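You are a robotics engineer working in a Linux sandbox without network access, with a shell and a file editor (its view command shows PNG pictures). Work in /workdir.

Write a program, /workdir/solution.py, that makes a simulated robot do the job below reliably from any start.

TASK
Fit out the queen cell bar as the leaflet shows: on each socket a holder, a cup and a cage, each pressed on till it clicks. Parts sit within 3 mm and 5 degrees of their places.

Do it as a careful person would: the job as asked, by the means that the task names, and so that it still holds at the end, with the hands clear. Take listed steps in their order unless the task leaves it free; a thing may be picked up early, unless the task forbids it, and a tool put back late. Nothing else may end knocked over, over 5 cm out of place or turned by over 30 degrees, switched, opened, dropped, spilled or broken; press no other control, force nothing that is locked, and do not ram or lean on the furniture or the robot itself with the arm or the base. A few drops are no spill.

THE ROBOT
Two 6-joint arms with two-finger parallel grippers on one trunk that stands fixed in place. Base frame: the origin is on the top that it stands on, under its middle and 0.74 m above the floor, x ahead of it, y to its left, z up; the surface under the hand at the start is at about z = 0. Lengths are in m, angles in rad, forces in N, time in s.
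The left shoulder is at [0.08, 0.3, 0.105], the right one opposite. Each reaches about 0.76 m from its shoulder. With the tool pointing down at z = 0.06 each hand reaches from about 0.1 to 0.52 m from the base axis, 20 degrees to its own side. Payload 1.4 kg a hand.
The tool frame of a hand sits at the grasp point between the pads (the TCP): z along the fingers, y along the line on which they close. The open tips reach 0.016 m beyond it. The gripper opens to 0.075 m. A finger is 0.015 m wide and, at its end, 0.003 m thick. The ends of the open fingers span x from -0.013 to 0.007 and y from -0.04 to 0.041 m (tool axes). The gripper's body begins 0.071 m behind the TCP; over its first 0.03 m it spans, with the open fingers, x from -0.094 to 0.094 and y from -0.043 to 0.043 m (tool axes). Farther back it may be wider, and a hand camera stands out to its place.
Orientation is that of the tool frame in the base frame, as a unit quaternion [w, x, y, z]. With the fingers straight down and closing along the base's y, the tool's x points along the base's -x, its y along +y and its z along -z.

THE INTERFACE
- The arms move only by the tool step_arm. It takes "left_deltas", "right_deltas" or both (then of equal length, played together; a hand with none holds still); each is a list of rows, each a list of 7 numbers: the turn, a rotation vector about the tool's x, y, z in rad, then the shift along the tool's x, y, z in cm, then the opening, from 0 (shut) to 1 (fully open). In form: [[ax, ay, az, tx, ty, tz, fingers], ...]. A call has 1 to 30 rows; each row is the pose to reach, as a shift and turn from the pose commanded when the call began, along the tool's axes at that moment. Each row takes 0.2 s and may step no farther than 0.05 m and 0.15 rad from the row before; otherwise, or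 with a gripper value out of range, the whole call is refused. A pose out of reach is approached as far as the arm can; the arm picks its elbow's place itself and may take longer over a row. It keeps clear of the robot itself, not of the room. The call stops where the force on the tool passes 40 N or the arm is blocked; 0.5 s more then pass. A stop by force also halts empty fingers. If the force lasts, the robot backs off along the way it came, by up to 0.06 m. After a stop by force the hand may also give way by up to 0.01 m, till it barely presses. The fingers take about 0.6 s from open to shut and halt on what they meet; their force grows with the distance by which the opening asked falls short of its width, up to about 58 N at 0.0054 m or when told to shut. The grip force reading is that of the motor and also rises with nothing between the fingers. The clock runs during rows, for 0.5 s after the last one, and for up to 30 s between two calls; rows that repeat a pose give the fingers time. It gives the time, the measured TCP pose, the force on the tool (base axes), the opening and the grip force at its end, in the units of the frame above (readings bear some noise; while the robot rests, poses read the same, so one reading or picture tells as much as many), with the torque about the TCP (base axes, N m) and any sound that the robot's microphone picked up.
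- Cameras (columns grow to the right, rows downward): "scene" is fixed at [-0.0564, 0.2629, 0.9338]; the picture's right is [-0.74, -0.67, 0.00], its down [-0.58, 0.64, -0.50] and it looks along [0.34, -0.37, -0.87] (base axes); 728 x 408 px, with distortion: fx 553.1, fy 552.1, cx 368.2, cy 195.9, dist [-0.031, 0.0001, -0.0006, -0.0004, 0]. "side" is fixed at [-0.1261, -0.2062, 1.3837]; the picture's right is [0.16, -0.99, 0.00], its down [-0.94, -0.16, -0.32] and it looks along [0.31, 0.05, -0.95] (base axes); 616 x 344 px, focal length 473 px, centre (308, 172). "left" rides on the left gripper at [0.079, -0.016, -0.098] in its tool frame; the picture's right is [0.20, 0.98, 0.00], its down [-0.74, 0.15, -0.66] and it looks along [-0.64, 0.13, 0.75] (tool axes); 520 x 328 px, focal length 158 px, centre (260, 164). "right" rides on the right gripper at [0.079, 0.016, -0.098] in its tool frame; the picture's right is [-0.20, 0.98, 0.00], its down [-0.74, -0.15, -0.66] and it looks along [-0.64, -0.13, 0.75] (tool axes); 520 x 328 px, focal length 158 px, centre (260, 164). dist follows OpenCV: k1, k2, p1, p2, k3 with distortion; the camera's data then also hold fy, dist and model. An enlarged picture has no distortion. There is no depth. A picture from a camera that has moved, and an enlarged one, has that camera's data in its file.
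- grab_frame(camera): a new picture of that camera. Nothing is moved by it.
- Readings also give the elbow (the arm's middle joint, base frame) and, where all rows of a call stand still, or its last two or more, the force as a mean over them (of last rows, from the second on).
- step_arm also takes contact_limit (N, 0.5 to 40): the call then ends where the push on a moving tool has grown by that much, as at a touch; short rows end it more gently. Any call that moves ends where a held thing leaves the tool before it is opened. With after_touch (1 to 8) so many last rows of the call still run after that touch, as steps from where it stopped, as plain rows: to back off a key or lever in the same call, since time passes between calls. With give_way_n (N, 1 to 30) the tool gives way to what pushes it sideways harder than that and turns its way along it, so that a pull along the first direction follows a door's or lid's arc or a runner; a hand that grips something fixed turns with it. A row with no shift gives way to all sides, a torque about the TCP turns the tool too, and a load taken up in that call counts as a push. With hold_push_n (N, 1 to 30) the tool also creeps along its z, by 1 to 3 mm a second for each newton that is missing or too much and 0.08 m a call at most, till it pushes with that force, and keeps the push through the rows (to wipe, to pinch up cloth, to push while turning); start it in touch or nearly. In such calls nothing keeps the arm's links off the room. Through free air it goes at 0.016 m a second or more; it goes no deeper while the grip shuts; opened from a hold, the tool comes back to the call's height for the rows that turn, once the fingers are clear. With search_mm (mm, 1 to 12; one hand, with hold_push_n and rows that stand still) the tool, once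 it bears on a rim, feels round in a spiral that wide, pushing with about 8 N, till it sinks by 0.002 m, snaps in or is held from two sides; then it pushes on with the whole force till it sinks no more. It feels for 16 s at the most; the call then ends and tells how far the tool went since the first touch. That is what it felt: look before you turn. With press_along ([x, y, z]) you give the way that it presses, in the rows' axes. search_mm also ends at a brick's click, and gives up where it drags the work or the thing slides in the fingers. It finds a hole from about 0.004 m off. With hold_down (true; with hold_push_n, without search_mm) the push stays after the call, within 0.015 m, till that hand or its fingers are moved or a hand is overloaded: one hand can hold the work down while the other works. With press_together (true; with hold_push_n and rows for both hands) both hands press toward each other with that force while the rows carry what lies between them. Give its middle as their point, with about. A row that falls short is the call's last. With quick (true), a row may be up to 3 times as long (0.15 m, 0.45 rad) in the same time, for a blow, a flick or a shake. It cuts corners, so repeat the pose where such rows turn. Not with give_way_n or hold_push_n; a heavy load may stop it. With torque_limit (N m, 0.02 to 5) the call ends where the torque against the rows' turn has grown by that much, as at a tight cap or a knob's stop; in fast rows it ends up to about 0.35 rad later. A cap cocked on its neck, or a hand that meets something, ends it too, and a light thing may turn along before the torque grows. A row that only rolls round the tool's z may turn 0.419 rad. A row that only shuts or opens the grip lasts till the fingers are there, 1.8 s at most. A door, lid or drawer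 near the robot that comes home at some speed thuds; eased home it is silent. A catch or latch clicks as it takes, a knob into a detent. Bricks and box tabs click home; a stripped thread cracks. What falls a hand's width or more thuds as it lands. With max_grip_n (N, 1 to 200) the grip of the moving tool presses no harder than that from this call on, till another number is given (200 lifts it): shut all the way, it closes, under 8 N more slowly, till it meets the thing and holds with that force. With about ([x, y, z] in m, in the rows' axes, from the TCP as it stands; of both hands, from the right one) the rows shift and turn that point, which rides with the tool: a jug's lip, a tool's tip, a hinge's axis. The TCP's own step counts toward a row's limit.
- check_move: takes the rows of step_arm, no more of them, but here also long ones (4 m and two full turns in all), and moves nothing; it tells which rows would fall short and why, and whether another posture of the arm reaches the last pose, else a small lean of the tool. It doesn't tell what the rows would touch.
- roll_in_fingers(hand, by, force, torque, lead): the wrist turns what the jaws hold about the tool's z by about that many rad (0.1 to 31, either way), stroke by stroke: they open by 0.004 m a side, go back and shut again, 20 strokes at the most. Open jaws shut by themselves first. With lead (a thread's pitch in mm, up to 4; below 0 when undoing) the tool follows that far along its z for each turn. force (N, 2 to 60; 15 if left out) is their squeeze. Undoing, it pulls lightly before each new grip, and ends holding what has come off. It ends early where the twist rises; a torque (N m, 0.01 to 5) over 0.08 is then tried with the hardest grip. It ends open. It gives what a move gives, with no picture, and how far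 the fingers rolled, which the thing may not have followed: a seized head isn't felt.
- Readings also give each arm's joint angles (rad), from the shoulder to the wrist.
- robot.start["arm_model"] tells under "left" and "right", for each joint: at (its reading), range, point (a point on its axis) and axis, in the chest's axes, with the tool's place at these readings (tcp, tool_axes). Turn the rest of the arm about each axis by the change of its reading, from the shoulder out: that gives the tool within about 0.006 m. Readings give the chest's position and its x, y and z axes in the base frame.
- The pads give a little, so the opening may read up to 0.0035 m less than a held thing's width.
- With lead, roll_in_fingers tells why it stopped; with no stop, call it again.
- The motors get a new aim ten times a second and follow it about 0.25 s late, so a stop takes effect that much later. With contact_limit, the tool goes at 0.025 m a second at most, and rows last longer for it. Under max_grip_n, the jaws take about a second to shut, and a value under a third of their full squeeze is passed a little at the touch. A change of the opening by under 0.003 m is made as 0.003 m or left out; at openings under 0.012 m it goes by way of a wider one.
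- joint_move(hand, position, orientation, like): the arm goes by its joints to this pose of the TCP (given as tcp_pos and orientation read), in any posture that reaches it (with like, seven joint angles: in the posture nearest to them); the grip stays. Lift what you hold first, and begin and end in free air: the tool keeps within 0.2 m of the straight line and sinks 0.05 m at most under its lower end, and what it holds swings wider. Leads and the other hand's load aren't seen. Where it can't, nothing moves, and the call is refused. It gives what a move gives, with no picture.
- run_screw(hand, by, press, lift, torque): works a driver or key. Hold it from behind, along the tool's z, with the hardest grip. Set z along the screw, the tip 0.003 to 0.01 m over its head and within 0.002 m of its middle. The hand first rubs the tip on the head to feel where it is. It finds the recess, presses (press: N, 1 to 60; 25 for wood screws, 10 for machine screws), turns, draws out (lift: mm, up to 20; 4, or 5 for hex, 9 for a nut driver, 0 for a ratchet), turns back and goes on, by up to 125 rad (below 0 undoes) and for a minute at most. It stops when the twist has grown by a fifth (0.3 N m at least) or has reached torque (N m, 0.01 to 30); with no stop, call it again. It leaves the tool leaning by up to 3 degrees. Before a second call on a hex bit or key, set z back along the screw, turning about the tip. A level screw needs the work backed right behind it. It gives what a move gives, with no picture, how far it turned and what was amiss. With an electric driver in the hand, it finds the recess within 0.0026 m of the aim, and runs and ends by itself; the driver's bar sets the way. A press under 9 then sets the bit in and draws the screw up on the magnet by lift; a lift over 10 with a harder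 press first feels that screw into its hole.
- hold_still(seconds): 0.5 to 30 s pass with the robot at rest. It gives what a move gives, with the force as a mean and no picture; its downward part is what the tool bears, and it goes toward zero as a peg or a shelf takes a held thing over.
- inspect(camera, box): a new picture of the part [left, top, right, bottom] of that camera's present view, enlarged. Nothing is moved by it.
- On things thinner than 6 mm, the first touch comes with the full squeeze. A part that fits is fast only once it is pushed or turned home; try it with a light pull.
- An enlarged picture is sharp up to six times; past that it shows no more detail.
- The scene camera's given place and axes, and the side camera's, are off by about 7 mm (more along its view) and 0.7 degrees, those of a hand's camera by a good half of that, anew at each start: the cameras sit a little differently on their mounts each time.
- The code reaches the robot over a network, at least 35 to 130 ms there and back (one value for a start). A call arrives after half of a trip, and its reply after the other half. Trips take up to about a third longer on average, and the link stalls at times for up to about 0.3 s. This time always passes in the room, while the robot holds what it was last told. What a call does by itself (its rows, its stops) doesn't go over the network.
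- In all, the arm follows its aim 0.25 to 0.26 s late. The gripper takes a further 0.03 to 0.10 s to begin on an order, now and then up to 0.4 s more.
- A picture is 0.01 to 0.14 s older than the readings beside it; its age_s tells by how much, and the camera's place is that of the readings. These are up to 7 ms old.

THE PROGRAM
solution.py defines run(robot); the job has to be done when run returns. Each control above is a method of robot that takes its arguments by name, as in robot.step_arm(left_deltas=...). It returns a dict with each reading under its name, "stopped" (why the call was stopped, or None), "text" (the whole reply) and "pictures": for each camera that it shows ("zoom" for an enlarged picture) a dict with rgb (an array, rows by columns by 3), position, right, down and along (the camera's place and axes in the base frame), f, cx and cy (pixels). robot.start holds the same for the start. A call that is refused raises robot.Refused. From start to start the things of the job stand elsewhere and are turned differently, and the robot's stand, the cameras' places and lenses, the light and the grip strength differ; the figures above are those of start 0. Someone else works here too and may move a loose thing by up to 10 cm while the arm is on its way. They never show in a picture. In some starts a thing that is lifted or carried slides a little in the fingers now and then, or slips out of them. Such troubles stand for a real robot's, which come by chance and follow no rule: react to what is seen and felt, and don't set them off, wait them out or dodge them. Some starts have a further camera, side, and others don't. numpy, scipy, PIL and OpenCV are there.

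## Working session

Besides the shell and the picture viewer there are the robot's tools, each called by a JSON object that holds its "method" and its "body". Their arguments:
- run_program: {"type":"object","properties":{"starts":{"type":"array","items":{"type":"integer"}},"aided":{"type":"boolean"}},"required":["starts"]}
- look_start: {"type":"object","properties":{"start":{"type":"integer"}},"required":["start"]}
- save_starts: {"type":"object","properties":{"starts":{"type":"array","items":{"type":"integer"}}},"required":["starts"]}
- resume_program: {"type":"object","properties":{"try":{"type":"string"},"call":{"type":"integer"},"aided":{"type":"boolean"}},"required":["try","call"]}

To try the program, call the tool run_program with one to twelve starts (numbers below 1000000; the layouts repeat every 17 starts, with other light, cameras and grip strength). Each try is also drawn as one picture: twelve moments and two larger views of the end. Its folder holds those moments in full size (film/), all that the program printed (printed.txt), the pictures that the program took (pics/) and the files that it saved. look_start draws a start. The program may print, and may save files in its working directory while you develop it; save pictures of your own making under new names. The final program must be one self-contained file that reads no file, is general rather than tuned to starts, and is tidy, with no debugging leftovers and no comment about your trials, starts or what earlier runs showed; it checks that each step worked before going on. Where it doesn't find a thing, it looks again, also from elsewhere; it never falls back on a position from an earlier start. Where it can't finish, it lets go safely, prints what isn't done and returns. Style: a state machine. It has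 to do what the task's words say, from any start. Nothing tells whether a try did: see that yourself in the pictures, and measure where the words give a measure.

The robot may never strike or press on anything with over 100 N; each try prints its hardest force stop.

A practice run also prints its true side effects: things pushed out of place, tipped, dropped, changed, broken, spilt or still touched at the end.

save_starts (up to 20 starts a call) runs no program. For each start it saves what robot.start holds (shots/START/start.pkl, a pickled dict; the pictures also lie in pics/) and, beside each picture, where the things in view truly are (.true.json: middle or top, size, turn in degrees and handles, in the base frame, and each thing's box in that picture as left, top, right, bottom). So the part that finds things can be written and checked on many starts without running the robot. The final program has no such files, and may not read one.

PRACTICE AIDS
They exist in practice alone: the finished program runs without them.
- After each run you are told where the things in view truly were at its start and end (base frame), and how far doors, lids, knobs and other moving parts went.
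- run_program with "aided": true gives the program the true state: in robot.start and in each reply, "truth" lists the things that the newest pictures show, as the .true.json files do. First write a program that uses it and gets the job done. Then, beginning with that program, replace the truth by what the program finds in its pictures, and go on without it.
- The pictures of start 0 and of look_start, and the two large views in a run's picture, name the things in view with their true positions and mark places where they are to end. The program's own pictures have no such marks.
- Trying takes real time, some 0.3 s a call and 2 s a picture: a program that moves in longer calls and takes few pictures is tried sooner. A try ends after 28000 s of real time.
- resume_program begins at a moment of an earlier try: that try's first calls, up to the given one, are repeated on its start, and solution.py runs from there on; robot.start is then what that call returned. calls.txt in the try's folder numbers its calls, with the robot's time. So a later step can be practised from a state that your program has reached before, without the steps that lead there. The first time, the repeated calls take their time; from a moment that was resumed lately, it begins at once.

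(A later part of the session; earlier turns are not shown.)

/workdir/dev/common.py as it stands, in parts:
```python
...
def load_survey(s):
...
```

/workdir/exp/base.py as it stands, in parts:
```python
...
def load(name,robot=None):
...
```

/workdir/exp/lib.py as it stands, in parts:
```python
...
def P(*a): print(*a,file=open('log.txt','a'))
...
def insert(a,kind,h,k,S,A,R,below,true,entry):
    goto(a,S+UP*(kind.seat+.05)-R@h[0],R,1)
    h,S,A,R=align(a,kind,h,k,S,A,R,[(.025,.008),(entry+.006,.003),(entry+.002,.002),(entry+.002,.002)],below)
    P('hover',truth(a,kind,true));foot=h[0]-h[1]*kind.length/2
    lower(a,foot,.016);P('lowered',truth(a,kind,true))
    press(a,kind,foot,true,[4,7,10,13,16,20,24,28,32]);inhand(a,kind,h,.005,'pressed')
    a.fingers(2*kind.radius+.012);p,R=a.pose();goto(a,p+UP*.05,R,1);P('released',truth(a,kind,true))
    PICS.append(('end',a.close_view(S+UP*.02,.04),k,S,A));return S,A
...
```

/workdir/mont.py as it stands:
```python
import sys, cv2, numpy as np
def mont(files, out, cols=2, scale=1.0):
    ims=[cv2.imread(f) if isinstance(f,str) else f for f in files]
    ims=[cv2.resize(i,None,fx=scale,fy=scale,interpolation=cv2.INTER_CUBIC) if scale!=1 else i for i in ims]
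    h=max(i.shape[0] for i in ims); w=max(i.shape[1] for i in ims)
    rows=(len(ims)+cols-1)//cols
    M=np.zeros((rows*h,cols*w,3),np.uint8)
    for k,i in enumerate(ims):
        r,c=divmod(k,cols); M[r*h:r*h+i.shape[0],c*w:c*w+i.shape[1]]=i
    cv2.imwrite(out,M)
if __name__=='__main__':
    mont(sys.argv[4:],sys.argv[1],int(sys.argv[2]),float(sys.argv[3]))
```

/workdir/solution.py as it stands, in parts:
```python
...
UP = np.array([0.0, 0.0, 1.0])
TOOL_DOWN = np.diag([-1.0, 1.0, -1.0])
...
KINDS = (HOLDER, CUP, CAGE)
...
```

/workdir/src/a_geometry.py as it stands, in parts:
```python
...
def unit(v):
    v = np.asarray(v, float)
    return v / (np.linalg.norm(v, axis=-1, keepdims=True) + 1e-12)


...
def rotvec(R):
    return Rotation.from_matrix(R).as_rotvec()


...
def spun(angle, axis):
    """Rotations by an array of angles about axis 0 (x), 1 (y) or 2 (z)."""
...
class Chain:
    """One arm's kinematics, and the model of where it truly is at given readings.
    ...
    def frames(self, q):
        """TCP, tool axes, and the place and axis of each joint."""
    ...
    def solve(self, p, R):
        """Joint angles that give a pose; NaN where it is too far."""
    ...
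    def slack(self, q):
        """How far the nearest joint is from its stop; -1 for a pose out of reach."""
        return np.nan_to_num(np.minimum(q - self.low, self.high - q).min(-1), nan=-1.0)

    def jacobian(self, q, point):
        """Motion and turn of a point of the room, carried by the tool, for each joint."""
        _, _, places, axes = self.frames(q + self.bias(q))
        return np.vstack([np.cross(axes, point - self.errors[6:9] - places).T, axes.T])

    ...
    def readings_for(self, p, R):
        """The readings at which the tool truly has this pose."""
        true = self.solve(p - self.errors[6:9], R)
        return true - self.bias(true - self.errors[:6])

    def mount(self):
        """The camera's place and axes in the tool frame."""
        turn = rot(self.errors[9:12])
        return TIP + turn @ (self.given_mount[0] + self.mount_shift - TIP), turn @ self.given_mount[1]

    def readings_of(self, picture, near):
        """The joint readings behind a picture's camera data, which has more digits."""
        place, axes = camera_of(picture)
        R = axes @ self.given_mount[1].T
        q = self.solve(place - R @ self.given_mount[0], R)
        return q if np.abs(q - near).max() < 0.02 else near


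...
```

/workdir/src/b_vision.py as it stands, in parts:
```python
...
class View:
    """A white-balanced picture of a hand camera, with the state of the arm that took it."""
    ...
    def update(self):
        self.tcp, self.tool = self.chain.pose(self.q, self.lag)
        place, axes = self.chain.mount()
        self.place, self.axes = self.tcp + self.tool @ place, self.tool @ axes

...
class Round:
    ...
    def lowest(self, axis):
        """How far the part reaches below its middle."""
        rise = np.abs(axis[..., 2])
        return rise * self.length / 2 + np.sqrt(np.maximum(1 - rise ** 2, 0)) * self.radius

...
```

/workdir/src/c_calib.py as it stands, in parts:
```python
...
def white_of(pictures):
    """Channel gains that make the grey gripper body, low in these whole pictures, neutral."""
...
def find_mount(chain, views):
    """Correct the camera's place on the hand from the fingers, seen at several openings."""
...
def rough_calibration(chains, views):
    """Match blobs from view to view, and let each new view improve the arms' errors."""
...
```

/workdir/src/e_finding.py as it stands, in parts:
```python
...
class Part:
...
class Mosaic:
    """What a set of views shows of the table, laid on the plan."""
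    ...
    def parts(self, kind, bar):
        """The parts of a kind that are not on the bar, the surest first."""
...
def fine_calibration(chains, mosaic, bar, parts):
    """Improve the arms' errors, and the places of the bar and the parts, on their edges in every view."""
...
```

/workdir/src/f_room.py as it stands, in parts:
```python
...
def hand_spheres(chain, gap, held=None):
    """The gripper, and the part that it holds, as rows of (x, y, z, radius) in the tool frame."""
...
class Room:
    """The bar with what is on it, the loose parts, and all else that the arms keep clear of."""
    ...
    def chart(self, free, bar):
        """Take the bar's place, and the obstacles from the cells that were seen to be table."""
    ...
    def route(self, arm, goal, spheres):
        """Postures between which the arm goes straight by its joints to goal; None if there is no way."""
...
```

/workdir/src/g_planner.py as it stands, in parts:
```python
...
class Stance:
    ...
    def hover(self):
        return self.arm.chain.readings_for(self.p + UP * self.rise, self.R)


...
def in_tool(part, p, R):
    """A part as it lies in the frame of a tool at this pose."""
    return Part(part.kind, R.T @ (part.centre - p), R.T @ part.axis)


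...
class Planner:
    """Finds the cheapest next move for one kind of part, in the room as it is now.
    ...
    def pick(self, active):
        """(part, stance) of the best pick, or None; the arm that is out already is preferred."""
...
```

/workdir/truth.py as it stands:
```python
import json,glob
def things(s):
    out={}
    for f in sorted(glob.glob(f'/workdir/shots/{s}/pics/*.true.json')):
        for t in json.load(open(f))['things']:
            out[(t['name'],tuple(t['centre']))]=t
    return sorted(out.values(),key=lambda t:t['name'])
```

```bash
cd /workdir && cat > src/d_arm.py <<'E'


# ---------------------------------------------------------------- one arm

class Interrupted(Exception):
    """A move that the robot refused or cut short."""


class Arm:
    """Moves one arm in closed loop on its joint readings, and takes its camera's pictures."""

    FRICTION = np.array([0.006, 0.012, 0.016, 0.012, 0.012, 0.012])   # rad that a moving joint trails
    STIFFNESS = np.array([80.0, 80.0, 80.0, 10.0, 10.0, 10.0])        # N m per rad
    FULL_GAP = 0.075

    def __init__(self, robot, side):
        start = robot.start
        self.robot, self.side = robot, side
        self.lens = start["pictures"][side]
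        self.chain = Chain(start["arm_model"][side], np.array(start["chest position"]), self.lens)
        self.white = white_of([self.lens])
        self.trail = {1: self.FRICTION.copy(), -1: self.FRICTION.copy()}
        self.lag, self.clicks, self.gap = np.zeros(6), 0, start[side + "_finger_gap"]
        self.q = np.array(start[side + "_joint angles"])[Chain.JOINTS]
        self.aim = self.q.copy()
        self.home = self.posture(0, 0.22, 0.16)

    def posture(self, inward, radius, height, tilt=0.0, lean=0.0, roll=0.0):
        """Joint angles with the tool over the table, inward degrees from straight ahead."""
        sign = self.chain.sign
        turn = spun(sign * np.radians(inward), 2)
        R = turn @ spun(-tilt, 1) @ spun(sign * lean, 0) @ spun(sign * roll, 2) @ TOOL_DOWN
        return self.chain.solve(self.chain.base + turn @ [radius, 0, height], R)

    def call(self, control, **arguments):
        try:
            reply = getattr(self.robot, control)(**arguments)
        except self.robot.Refused as refusal:
            trace("REFUSED", control, refusal)  # DEV
            raise Interrupted(str(refusal)) from None
        heard = "".join(line for line in reply["text"].splitlines() if line.startswith("heard"))
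        self.clicks += "snap" in heard or "click" in heard
        if heard or reply.get("stopped"): trace("  *", control, heard, reply.get("stopped"))  # DEV
        if self.side + "_joint angles" in reply:
            q = np.array(reply[self.side + "_joint angles"])[Chain.JOINTS]
            self.lag = np.where(np.abs(q - self.q) > 0.003, np.sign(q - self.q), self.lag)
            self.q, self.gap = q, reply[self.side + "_finger_gap"]
            self.force = reply[self.side + "_force"]  # DEV
        if reply.get("stopped"):
            raise Interrupted(reply["stopped"])
        return reply

    def pose(self):
        return self.chain.pose(self.q, self.lag)

    def locate(self, point):
        """Where a point of the tool frame is in the room."""
        p, R = self.pose()
        return p + R @ point

    def command(self, aim, rest=True):
        self.aim = np.clip(aim, self.chain.low, self.chain.high)
        p, R, _, _ = self.chain.frames(self.aim)
        self.call("joint_move", hand=self.side, position=p.tolist(), like=np.insert(self.aim, 2, 0).tolist(),
                  orientation=np.roll(Rotation.from_matrix(R).as_quat(), 1).tolist())
        if rest:
            self.call("hold_still", seconds=0.5)

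    def lead(self, way):
        """How far each aim must be ahead of a joint that is to move this way."""
        return (way > 0) * self.trail[1] - (way < 0) * self.trail[-1]

    def shift(self, change):
        way = np.sign(change)
        self.command(np.where(way != 0, self.q + change + self.lead(way), self.q + 0.6 * (self.aim - self.q)))
        for sign in (1, -1):
            behind = sign * (self.aim - self.q)
            learn = (way == sign) & (np.abs(behind - self.FRICTION) < 0.012)
            self.trail[sign] += 0.5 * learn * (behind - self.trail[sign])

    def go(self, *postures):
        """Go through these postures, straight by the joints from each to the next."""
        stops = [self.q]
        for posture in postures:
            span = np.abs(posture - stops[-1]).max()
            if span > 0.003:
                stops += list(np.linspace(stops[-1], posture, int(span / 0.7) + 2)[1:])
        for stop in stops[1:-1]:
            self.command(stop, rest=False)
        if len(stops) > 1:
            self.shift(np.where(np.abs(stops[-1] - self.q) > 0.003, stops[-1] - self.q, 0.0))

    def place(self, point, target, R, sideways=0.002, upward=0.002, turn=0.025, rounds=3):
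        """Bring a point of the tool frame to target, within these tolerances.

        A joint that moves ends a little off, so only those move that are worth it.
        """
        weight = 1 / np.array([sideways, sideways, upward, turn, turn, turn])
        for _ in range(rounds):
            p, now = self.pose()
            miss = weight * np.r_[target - p - now @ point, rotvec(R @ now.T)]
            if max(np.hypot(*miss[:2]), np.abs(miss[2:]).max()) < 1:
                return
            goal = self.chain.readings_for(target - R @ point, R)
            if np.abs(goal - self.q).max() > 0.06 and self.chain.slack(goal) > 0:
                self.go(goal)
                continue
            J = weight[:, None] * self.chain.jacobian(self.q, p + now @ point)
            options = []
            for moving in np.ndindex((2,) * 6):
                A = J * moving
                change = np.linalg.solve(A.T @ A + 20 * np.eye(6), A.T @ miss) * moving
                change = np.clip(self.q + np.clip(change, -0.1, 0.1), self.chain.low, self.chain.high) - self.q
                options.append((((J @ change - miss) ** 2).sum() + ((0.002 * A) ** 2).sum(), change * moving))
            change = min(options, key=lambda option: option[0])[1]
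            if not change.any():
                return
            self.shift(change)

    def rise(self, height):
        """Go straight up, the first part of the way more exactly."""
        p, R = self.pose()
        for lift in np.arange(height, 0, -0.018)[::-1]:
            self.place(np.zeros(3), p + UP * lift, R, 0.003, 0.003, 0.05, rounds=1)

    def downward(self, point):
        """The change of the joints that lowers a point by a metre, and the lead that it needs."""
        change = np.linalg.solve(self.chain.jacobian(self.q, self.locate(point)), np.r_[-UP, 0, 0, 0])
        return change, self.lead(np.sign(change) * (np.abs(change) > 0.3))

    def touch(self, point, most):
        """Lower a point of the tool till it is held up; False if it gets farther than most."""
        start, (change, lead) = self.q, self.downward(point)
        heights = [self.locate(point)[2]]
        for depth in np.arange(0.003, most + 0.009, 0.003):
            self.command(start + lead + change * depth)
            heights.append(self.locate(point)[2])
            if len(heights) > 3 and heights[-3] - heights[-1] < 0.002:
                trace("  touch", (np.array(heights) - heights[0]) * 1e3, self.force)  # DEV
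                self.command(self.q + lead)
                return True
            if heights[0] - heights[-1] > most:
                break
        trace("  NO touch", (np.array(heights) - heights[0]) * 1e3)  # DEV
        return False

    def push(self, point, line, R, force):
        """Press down on the vertical through line with a point of the tool, the tool's axes kept at R."""
        here = self.locate(point)
        goal = self.chain.readings_for(np.r_[line[:2], here[2]] - R @ point, R)
        goal = goal if np.abs(goal - self.q).max() < 0.2 else self.q
        torque = self.chain.jacobian(self.q, here)[:3].T @ (-UP * force)
        self.command(goal + self.downward(point)[1] * [0, 1, 1, 0, 0, 0] + torque / self.STIFFNESS)

    def fingers(self, gap, squeeze=None):
        options = {"max_grip_n": squeeze} if squeeze else {}
        self.call("step_arm", **{self.side + "_deltas": [[0] * 6 + [min(gap / self.FULL_GAP, 1.0)]] * 3}, **options)

    def picture(self, left, top, width):
        box = [left, top, left + width, top + int(width * 164 / 260 + 0.5)]
        return self.call("inspect", camera=self.side, box=box)["pictures"]["zoom"]

    def view_of(self, picture):
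        self.q = self.chain.readings_of(picture, self.q)
        return View(picture, self.white, self.chain, self.q, self.lag, self.gap)

    def wide_view(self):
        """The whole field of view at twice the resolution."""
        tiles = [[self.picture(x, y, 260) for x in (0, 260)] for y in (0, 164)]
        rgb = np.vstack([np.hstack([tile["rgb"] for tile in row]) for row in tiles])
        return self.view_of({**tiles[0][0], "rgb": rgb})

    def close_view(self, points, margin):
        """An enlarged view of these points with margin (m) around them."""
        p, R = self.pose()
        place, axes = self.chain.mount()
        local = (np.atleast_2d(points) - p - R @ place) @ R @ axes
        depth = np.maximum(local[:, 2:], 0.03)
        uv = local[:, :2] / depth * self.lens["f"] + [self.lens["cx"], self.lens["cy"]]
        pad = margin * self.lens["f"] / depth
        low, high = (uv - pad).min(0), (uv + pad).max(0)
        width = int(np.clip(max((high - low) * [1, 260 / 164]), 87, 520))
        size = np.array([width, int(width * 164 / 260 + 0.5)])
        corner = np.clip(np.rint((low + high - size) / 2), 0, [520, 328] - size).astype(int)
        return self.view_of(self.picture(int(corner[0]), int(corner[1]), width))
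E
cd dev && cat > mkroom.py <<'E'
from common import *
class FakeRobot:
    def __init__(s,n): s.start=pickle.load(open(f'/workdir/shots/{n}/start.pkl','rb'))
for s in (0,1,3,4,7,11,14,15):
    chains,views,gv=load_survey(s)
    for h,ch in chains.items(): find_mount(ch,gv[h])
    rough_calibration(list(chains.values()),views)
    M=Mosaic(views);b=M.bar();parts=[p for k in KINDS for p in M.parts(k,b)]
    fine_calibration(list(chains.values()),M,b,parts);M=Mosaic(views);b=M.bar()
    pickle.dump(dict(chains={h:c.__dict__ for h,c in chains.items()},free=M.free.astype(np.float16),bar=(b.centre,b.axes),parts=[(p.kind.name,p.centre,p.axis) for p in parts]),open(f'room{s}.pkl','wb'))
E
python3 mkroom.py; cat >> common.py <<'E'
class FakeRobot:
    def __init__(s,n): s.start=pickle.load(open(f'/workdir/shots/{n}/start.pkl','rb'))
def trace(*a): pass
KN={k.name:k for k in KINDS}
def load_room(s):
    d=pickle.load(open(f'/workdir/dev/room{s}.pkl','rb'));arms=[Arm(FakeRobot(s),h) for h in('right','left')]
    for a in arms: a.chain.__dict__.update(d['chains'][a.side]);a.q=a.home.copy()
    room=Room(arms);room.loose=[Part(KN[n],c,a) for n,c,a in d['parts']]
    class B: centre,axes=d['bar']
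    room.chart(d['free'].astype(np.float32),B);return room
def desc(st):
    x=st.R[:,0];z=st.R[:,2];y=st.R[:,1];b=np.cross(UP,y)
    return '%s p%s b%.0f t%.0f l%.0f g%.0f c%.1f s%s'%(st.arm.side[0],np.rint(st.p*1e3),np.degrees(np.arctan2(b[1],b[0]))%360,-np.degrees(np.arcsin(x[2])),np.degrees(np.arcsin(y[2])),st.gap*1e3,st.cost,st.socket)
E
cat > t10.py <<'E'
from common import *
V='-v' in sys.argv
for s in [int(a) for a in sys.argv[1:] if a!='-v']:
    room=load_room(s);active=room.arms[0];n=0;t0=time.time();worst=0;tr=0
    for kind in KINDS:
        while any(p.kind is kind for p in room.loose) and (room.filled==KINDS.index(kind)).any() and n<60:
            t=time.time();P=Planner(room,kind,[]);r=P.pick(active);n+=1
            if r is None: print(s,'NO PLAN',kind.name,[(p.centre*1e3,p.axis) for p in room.loose if p.kind is kind],room.filled);break
            part,st=r;t1=time.time()
            if st.arm is not active:
                if room.route(active,active.home,hand_spheres(active.chain,.03)) is None: print('no way home')
                active.q=active.home
            active=st.arm;r1=room.route(active,st.hover(),hand_spheres(active.chain,st.gap));active.q=st.hover()
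            held=in_tool(part,st.p,st.R);room.loose.remove(part);pt=Planner(room,kind,[]).put(active,held);t2=time.time()
            r2=room.route(active,pt.hover(),hand_spheres(active.chain,.02,held));active.q=pt.hover();tr+=time.time()-t2
            if V or r1 is None or r2 is None or st.cost>3 or (pt.socket is not None and pt.cost>2): print(' ',kind.name,desc(st),'->',desc(pt),r1 and len(r1),r2 and len(r2),'t%.1f %.1f %.1f'%(t1-t,t2-t1,time.time()-t2))
            if pt.socket is None:
                ax=pt.R@held.axis;c=pt.p+pt.R@held.centre;ax=UP if ax[2]>.8 else unit(ax*[1,1,0]);room.loose.append(Part(kind,np.r_[c[:2],kind.lowest(ax)],ax))
            else: room.filled[pt.socket]+=1;active.q=active.chain.readings_for(pt.p+UP*.035,pt.R)
    print(s,'ops',n,room.filled,'t %.0f route %.0f'%(time.time()-t0,tr))
E
python3 t10.py -v 0
```

```text
  holder r p[ 420. -168.   18.] b90 t-0 l0 g36 c0.2 sNone -> r p[224. -67.  46.] b180 t1 l0 g36 c0.0 s0 1 3 t0.1 0.0 0.1
  holder r p[305. -31.  19.] b120 t-0 l0 g36 c0.1 sNone -> r p[ 224. -123.   46.] b180 t2 l0 g36 c0.0 s1 3 3 t0.1 0.1 0.1
  holder l p[354. 175.  19.] b45 t-0 l0 g36 c0.7 sNone -> l p[ 166. -144.   19.] b0 t0 l0 g36 c3.2 sNone 1 3 t1.0 0.9 0.1
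  holder r p[ 166. -144.   19.] b330 t-0 l0 g36 c0.7 sNone -> r p[ 225. -179.   46.] b180 t-0 l0 g36 c0.0 s2 1 3 t1.0 0.1 0.1
  holder l p[452.  60.  18.] b45 t-0 l0 g36 c0.8 sNone -> l p[ 166. -144.   19.] b0 t0 l0 g36 c3.3 sNone 1 3 t0.3 0.2 0.1
  holder r p[ 166. -144.   19.] b330 t-0 l0 g36 c0.7 sNone -> r p[ 225. -235.   46.] b180 t-0 l0 g36 c0.0 s3 1 3 t0.3 0.1 0.0
  holder r p[527.  96.  19.] b210 t44 l0 g36 c1.2 sNone -> r p[ 159. -198.   19.] b165 t43 l0 g36 c3.4 sNone 1 1 t0.2 0.2 0.0
  holder r p[ 166. -200.   19.] b315 t-0 l0 g36 c0.0 sNone -> r p[ 225. -292.   46.] b165 t-0 l0 g36 c0.2 s4 3 3 t0.0 0.4 0.1
  cup l p[391.  79.  17.] b57 t44 l0 g24 c1.6 sNone -> l p[ 311. -107.   20.] b240 t-38 l0 g24 c3.5 sNone 1 3 t0.7 0.5 0.1
  cup l p[ 306. -116.   24.] b15 t-0 l0 g24 c0.6 sNone -> l p[224. -67.  62.] b180 t-0 l0 g24 c0.0 s0 3 3 t0.2 0.1 0.1
  cup l p[244.  62.  19.] b113 t44 l0 g24 c0.9 sNone -> l p[ 311. -107.   20.] b240 t-38 l0 g24 c3.5 sNone 1 1 t0.6 0.4 0.0
  cup l p[ 306. -116.   24.] b15 t-0 l0 g24 c0.6 sNone -> l p[ 223. -123.   62.] b0 t-0 l0 g24 c0.3 s1 3 3 t0.1 0.0 0.0
  cup l p[207. 139.  19.] b192 t-38 l0 g24 c1.8 sNone -> l p[ 163. -163.   16.] b105 t44 l0 g24 c3.4 sNone 3 3 t0.7 0.7 0.2
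  cup r p[ 166. -172.   24.] b285 t-0 l0 g24 c0.7 sNone -> r p[ 225. -179.   62.] b180 t-0 l0 g24 c0.0 s2 1 3 t0.7 0.1 0.0
  cup r p[ 394. -280.   16.] b129 t-0 l0 g24 c0.2 sNone -> r p[ 165. -200.   17.] b345 t-2 l0 g24 c7.5 sNone 1 3 t0.5 0.4 0.0
  cup r p[ 156. -197.   17.] b165 t44 l0 g24 c0.8 sNone -> r p[ 163. -218.   20.] b285 t-38 l0 g24 c3.5 sNone 3 3 t0.2 0.6 0.1
  cup r p[ 166. -228.   24.] b285 t-0 l0 g24 c0.0 sNone -> r p[ 225. -235.   62.] b180 t-0 l0 g24 c0.0 s3 1 3 t0.0 0.0 0.1
  cup r p[ 447. -304.   18.] b186 t30 l0 g24 c0.8 sNone -> r p[ 162. -199.   19.] b165 t30 l0 g24 c7.7 sNone 1 3 t0.4 0.4 0.0
  cup r p[ 156. -197.   17.] b165 t44 l0 g24 c0.8 sNone -> r p[ 163. -218.   20.] b285 t-38 l0 g24 c3.8 sNone 1 3 t0.2 0.2 0.2
  cup r p[ 166. -228.   24.] b285 t-0 l0 g24 c0.0 sNone -> r p[ 225. -292.   62.] b165 t-0 l0 g24 c0.2 s4 1 3 t0.0 0.0 0.2
  cage l p[316.  52.  24.] b73 t30 l0 g35 c1.3 sNone -> l p[ 311. -107.   47.] b240 t-52 l0 g35 c3.3 sNone 1 1 t0.6 0.4 0.0
  cage r p[ 306. -116.   64.] b105 t-0 l0 g35 c0.7 sNone -> r p[224. -67. 102.] b180 t-0 l0 g35 c0.0 s0 1 3 t0.4 0.0 0.1
  cage r p[ 402. -449.   19.] b238 t44 l0 g35 c1.8 sNone -> r p[ 306. -126.   62.] b90 t-46 l0 g35 c3.2 sNone 3 1 t0.9 0.6 0.0
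  cage r p[ 306. -116.   64.] b105 t-0 l0 g35 c0.0 sNone -> r p[ 224. -123.  102.] b180 t-0 l0 g35 c0.0 s1 3 3 t0.3 0.1 0.1
  cage l p[425. -77.  21.] b51 t43 l10 g35 c2.4 sNone -> l p[ 313. -109.   48.] b225 t-46 l0 g35 c3.2 sNone 1 1 t0.7 0.6 0.0
  cage r p[ 306. -116.   64.] b105 t-0 l0 g35 c0.7 sNone -> r p[ 225. -179.  102.] b180 t-0 l0 g35 c0.0 s2 1 3 t0.1 0.0 0.0
  cage r p[ 301. -216.   21.] b196 t-0 l0 g35 c0.3 sNone -> r p[ 304. -179.   21.] b255 t-2 l0 g35 c7.3 sNone 3 1 t0.4 0.4 0.0
  cage l p[ 310. -157.   21.] b75 t44 l0 g35 c1.8 sNone -> l p[ 313. -137.   48.] b225 t-46 l0 g35 c3.3 sNone 1 3 t0.3 0.1 0.0
  cage r p[ 306. -144.   64.] b105 t-0 l0 g35 c0.7 sNone -> r p[ 225. -235.  102.] b180 t-0 l0 g35 c0.0 s3 1 3 t0.1 0.0 0.0
  cage r p[ 194. -543.   21.] b122 t-0 l0 g35 c0.3 sNone -> r p[ 228. -420.   21.] b30 t-0 l0 g35 c7.3 sNone 3 1 t0.3 0.4 0.0
  cage r p[ 209. -432.   21.] b210 t44 l0 g35 c0.8 sNone -> r p[ 215. -431.   48.] b45 t-46 l0 g35 c3.3 sNone 3 3 t0.2 0.2 0.1
  cage r p[ 222. -424.   64.] b30 t-0 l0 g35 c0.0 sNone -> r p[ 225. -291.  102.] b180 t-0 l0 g35 c0.0 s4 3 3 t0.0 0.0 0.0
0 ops 32 [3 3 3 3 3] t 22 route 2
```

```bash
cd /workdir; ls; ls src dev exp; wc -l src/*; cat build.py; cat src/a_geometry.py
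```

```text
build.py
dev
exp
mont.py
pics
runs
shots
solution.py
src
start0
truth.py
v
dev:
an1.py
an2.py
an3.py
an4.py
common.py
fing.py
geo.py
geo2.py
geo3.py
kin.py
mkroom.py
old_geometry.py
room0.pkl
room1.pkl
room11.pkl
room14.pkl
room15.pkl
room3.pkl
room4.pkl
room7.pkl
t1.py
t10.py
t2.py
t3.py
t4.py
t5.py
t6.py
t7.py
t8.py
t9.py

exp:
base.py
e1.py
e2.py
e3.py
e4.py
lib.py

src:
a_geometry.py
b_vision.py
c_calib.py
d_arm.py
e_finding.py
f_room.py
g_planner.py
  213 src/a_geometry.py
  364 src/b_vision.py
  199 src/c_calib.py
  185 src/d_arm.py
  197 src/e_finding.py
  154 src/f_room.py
  229 src/g_planner.py
 1541 total
import glob,sys
def source(extra=''):
    return ''.join(open(f).read() for f in sorted(glob.glob('/workdir/src/*.py')))+extra
if __name__=='__main__':
    open('/workdir/solution.py','w').write(source(''.join(open(f).read() for f in sys.argv[1:])))
import copy
from functools import cached_property

import cv2
import numpy as np
from scipy import ndimage
from scipy.spatial.transform import Rotation

UP = np.array([0.0, 0.0, 1.0])
TOOL_DOWN = np.diag([-1.0, 1.0, -1.0])
RANDOM = np.random.default_rng(1)


# ---------------------------------------------------------------- geometry

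def unit(v):
    v = np.asarray(v, float)
    return v / (np.linalg.norm(v, axis=-1, keepdims=True) + 1e-12)


def skew(v):
    return np.array([[0, -v[2], v[1]], [v[2], 0, -v[0]], [-v[1], v[0], 0]], float)


def rot(v):
    """Rotation matrix of a rotation vector."""
    return cv2.Rodrigues(np.asarray(v, float))[0]


def rotvec(R):
    return Rotation.from_matrix(R).as_rotvec()


def heading(angle):
    return np.stack([np.cos(angle), np.sin(angle), 0.0 * angle], -1)


def wrapped(angle):
    return (angle + np.pi) % (2 * np.pi) - np.pi


def angle_between(a, b):
    return float(np.arccos(np.clip(np.dot(unit(a), unit(b)), -1, 1)))


def turn_onto(a, b):
    """The shortest rotation that takes direction a to direction b."""
    return rot(unit(np.cross(a, b)) * angle_between(a, b))


def frame_of(axis):
    """Axes (columns) with z along axis, and x as nearly upward as it can be."""
    x = UP if abs(axis[2]) < 0.95 else np.array([1.0, 0.0, 0.0])
    x = unit(x - axis * (x @ axis))
    return np.column_stack([x, np.cross(axis, x), axis])


def spun(angle, axis):
    """Rotations by an array of angles about axis 0 (x), 1 (y) or 2 (z)."""
    angle = np.asarray(angle, float)
    R = np.zeros(angle.shape + (3, 3))
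    i, j = (axis + 1) % 3, (axis + 2) % 3
    R[..., axis, axis] = 1
    R[..., i, i] = R[..., j, j] = np.cos(angle)
    R[..., j, i] = np.sin(angle)
    R[..., i, j] = -R[..., j, i]
    return R


def applied(R, v):
    return (R @ np.asarray(v)[..., None])[..., 0]


def tool_axes(bearing, tilt):
    """A downward tool whose camera lies toward bearing; a positive tilt lowers the camera."""
    return spun(np.asarray(bearing) - np.pi, 2) @ spun(-np.asarray(tilt), 1) @ TOOL_DOWN


class Chain:
    """One arm's kinematics, and the model of where it truly is at given readings.

    The arm turns about the vertical, pitches at shoulder, elbow and wrist, then leans and rolls
    the tool. Its links are complex numbers (outward + i * upward) in the plane of the arm.
    Joint angles and poses may come as stacks.
    """

    JOINTS = [0, 1, 3, 4, 5, 6]
    GIVE = np.radians([0.0, 0.06, 0.1, 0.35, 0.45, 0.0])     # rad per N m of gravity load
    PLAY = np.radians([0.09, 0.04, 0.04, 0.08, 0.08, 0.06])  # half the backlash
    # Errors: joint offsets, shift of the base, turn of the camera about the fingertips, give.
    SPREAD = np.r_[0.015, 0.03, 0.04, 0.04, 0.04, 0.04, [0.012] * 3, [0.007] * 3,
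                   1e-6, 0.0007, 0.001, 0.003, 0.003, 1e-6]

    def __init__(self, model, chest, picture):
        at, axes = np.array(model["at"])[self.JOINTS], np.array(model["axis"])[self.JOINTS]
        points, tcp = np.array(model["point"])[self.JOINTS] + chest, np.array(model["tcp"]) + chest
        self.low, self.high = np.array(model["range"])[self.JOINTS].T
        self.low[2] = 0.45                   # the elbow stays bent
        self.base = points[0] * [1, 1, 0]
        self.sign = np.sign(axes[0, 2])      # the left arm is the right one's mirror image
        wrist = points[5] + axes[5] * (axes[5] @ (points[4] - points[5]))
        corners = np.vstack([points[1:4], wrist]) - self.base
        corners = corners @ heading(self.sign * at[0]) + 1j * corners[:, 2]
        self.shoulder, self.links = corners[0], np.diff(corners) * np.exp(1j * np.cumsum(at[1:4]))
        self.offset = np.zeros(3)
        tool = self.frames(at)[1]
        self.offset = tool.T @ (tcp - wrist)
        self.errors = np.zeros(len(self.SPREAD))
        place, camera = camera_of(picture)
        self.given_mount = (tool.T @ (place - tcp), tool.T @ camera)
        self.mount_shift = np.zeros(3)

    def frames(self, q):
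        """TCP, tool axes, and the place and axis of each joint."""
        pitches = np.cumsum(q[..., 1:4], -1)
        corners = self.shoulder + np.cumsum(self.links * np.exp(-1j * pitches), -1)
        corners = np.concatenate([0 * corners[..., :1], 0 * corners[..., :1] + self.shoulder,
                                  corners, corners[..., 2:]], -1)
        places = self.base + heading(self.sign * q[..., :1]) * corners.real[..., None] + UP * corners.imag[..., None]
        pitched = spun(self.sign * q[..., 0], 2) @ spun(pitches[..., 2] - np.pi, 1)
        R = pitched @ spun(self.sign * (np.pi / 2 - q[..., 4]), 0) @ spun(-self.sign * q[..., 5], 2) @ TOOL_DOWN
        across = pitched[..., 1]
        axes = np.stack([0 * across + self.sign * UP, across, across, across,
                         -self.sign * pitched[..., 0], self.sign * R[..., 2]], -2)
        return places[..., 5, :] + R @ self.offset, R, places, axes

    def solve(self, p, R):
        """Joint angles that give a pose; NaN where it is too far."""
        wrist = p - R @ self.offset - self.base
        turn = np.arctan2(wrist[..., 1], wrist[..., 0])
        M = spun(-turn, 2) @ R @ TOOL_DOWN
        pitch = np.arctan2(M[..., 0, 2], M[..., 2, 2]) + np.pi
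        upper, fore, hand = self.links
        span = (np.hypot(wrist[..., 0], wrist[..., 1]) + 1j * wrist[..., 2]
                - self.shoulder - hand * np.exp(-1j * pitch))
        cosine = (np.abs(span) ** 2 - abs(upper) ** 2 - abs(fore) ** 2) / (2 * abs(upper * fore))
        elbow = np.arccos(np.where(np.abs(cosine) <= 1, cosine, np.nan)) + np.angle(fore / upper)
        shoulder = np.angle((upper + fore * np.exp(-1j * elbow)) * np.conj(span))
        return np.stack([self.sign * turn, shoulder, elbow, wrapped(pitch - shoulder - elbow),
                         np.pi / 2 + self.sign * np.arcsin(np.clip(M[..., 1, 2], -1, 1)),
                         -self.sign * np.arctan2(M[..., 1, 0], M[..., 1, 1])], -1)

    def slack(self, q):
        """How far the nearest joint is from its stop; -1 for a pose out of reach."""
        return np.nan_to_num(np.minimum(q - self.low, self.high - q).min(-1), nan=-1.0)

    def jacobian(self, q, point):
        """Motion and turn of a point of the room, carried by the tool, for each joint."""
        _, _, places, axes = self.frames(q + self.bias(q))
        return np.vstack([np.cross(axes, point - self.errors[6:9] - places).T, axes.T])

    def gravity_load(self, q):
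        _, R, P, axes = self.frames(q)
        masses = [(1, 1.4, (P[..., 1, :] + P[..., 2, :]) / 2), (2, 1.0, (P[..., 2, :] + P[..., 3, :]) / 2),
                  (3, 0.8, P[..., 4, :]), (5, 0.7, P[..., 5, :] + 0.075 * R[..., 2])]
        load = np.zeros(q.shape)
        for last, mass, centre in masses:
            arm = centre[..., None, :] - P
            load -= 9.8 * mass * (np.arange(6) <= last) * (axes[..., 0] * arm[..., 1] - axes[..., 1] * arm[..., 0])
        return load

    def bias(self, q, lag=0.0):
        """True joint angles less the readings; lag is the way each joint last moved."""
        return self.errors[:6] + (self.GIVE + self.errors[12:]) * self.gravity_load(q) - self.PLAY * lag

    def true_frames(self, q, lag=0.0):
        p, R, places, axes = self.frames(q + self.bias(q, lag))
        return p + self.errors[6:9], R, places + self.errors[6:9], axes

    def pose(self, q, lag=0.0):
        return self.true_frames(q, lag)[:2]

    def readings_for(self, p, R):
        """The readings at which the tool truly has this pose."""
        true = self.solve(p - self.errors[6:9], R)
        return true - self.bias(true - self.errors[:6])

    def mount(self):
        """The camera's place and axes in the tool frame."""
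        turn = rot(self.errors[9:12])
        return TIP + turn @ (self.given_mount[0] + self.mount_shift - TIP), turn @ self.given_mount[1]

    def readings_of(self, picture, near):
        """The joint readings behind a picture's camera data, which has more digits."""
        place, axes = camera_of(picture)
        R = axes @ self.given_mount[1].T
        q = self.solve(place - R @ self.given_mount[0], R)
        return q if np.abs(q - near).max() < 0.02 else near


def camera_of(picture):
    axes = np.column_stack([picture["right"], picture["down"], picture["along"]])
    return np.array(picture["position"], float), Rotation.from_matrix(axes).as_matrix()


# The gripper, in the tool frame. The pads meet in the plane y = 0.
TIP = np.array([0.007, 0.0, 0.016])


def finger_back(z):
    return np.interp(z, [-0.064, -0.053, -0.026, 0.0165], [-0.097, -0.07, -0.046, -0.005])


def finger_thickness(z):
    return np.interp(z, [-0.064, -0.036, -0.0103, 0.015], [0.025, 0.018, 0.00765, 0.00326])


def in_fingers(points, gap, margin):
    """Which points (tool frame) lie in the fingers or in the body behind them."""
    x, y, z = points[..., 0], np.abs(points[..., 1]), points[..., 2]
    finger = ((z < 0.0165 + margin) & (x > finger_back(z) - 1.4 * margin) & (y > gap / 2 - margin)
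              & (y < gap / 2 + finger_thickness(z) + margin))
    return (x < 0.007 + margin) & (z > -0.2) & (finger | ((z < -0.06) & (y < 0.05)))
```

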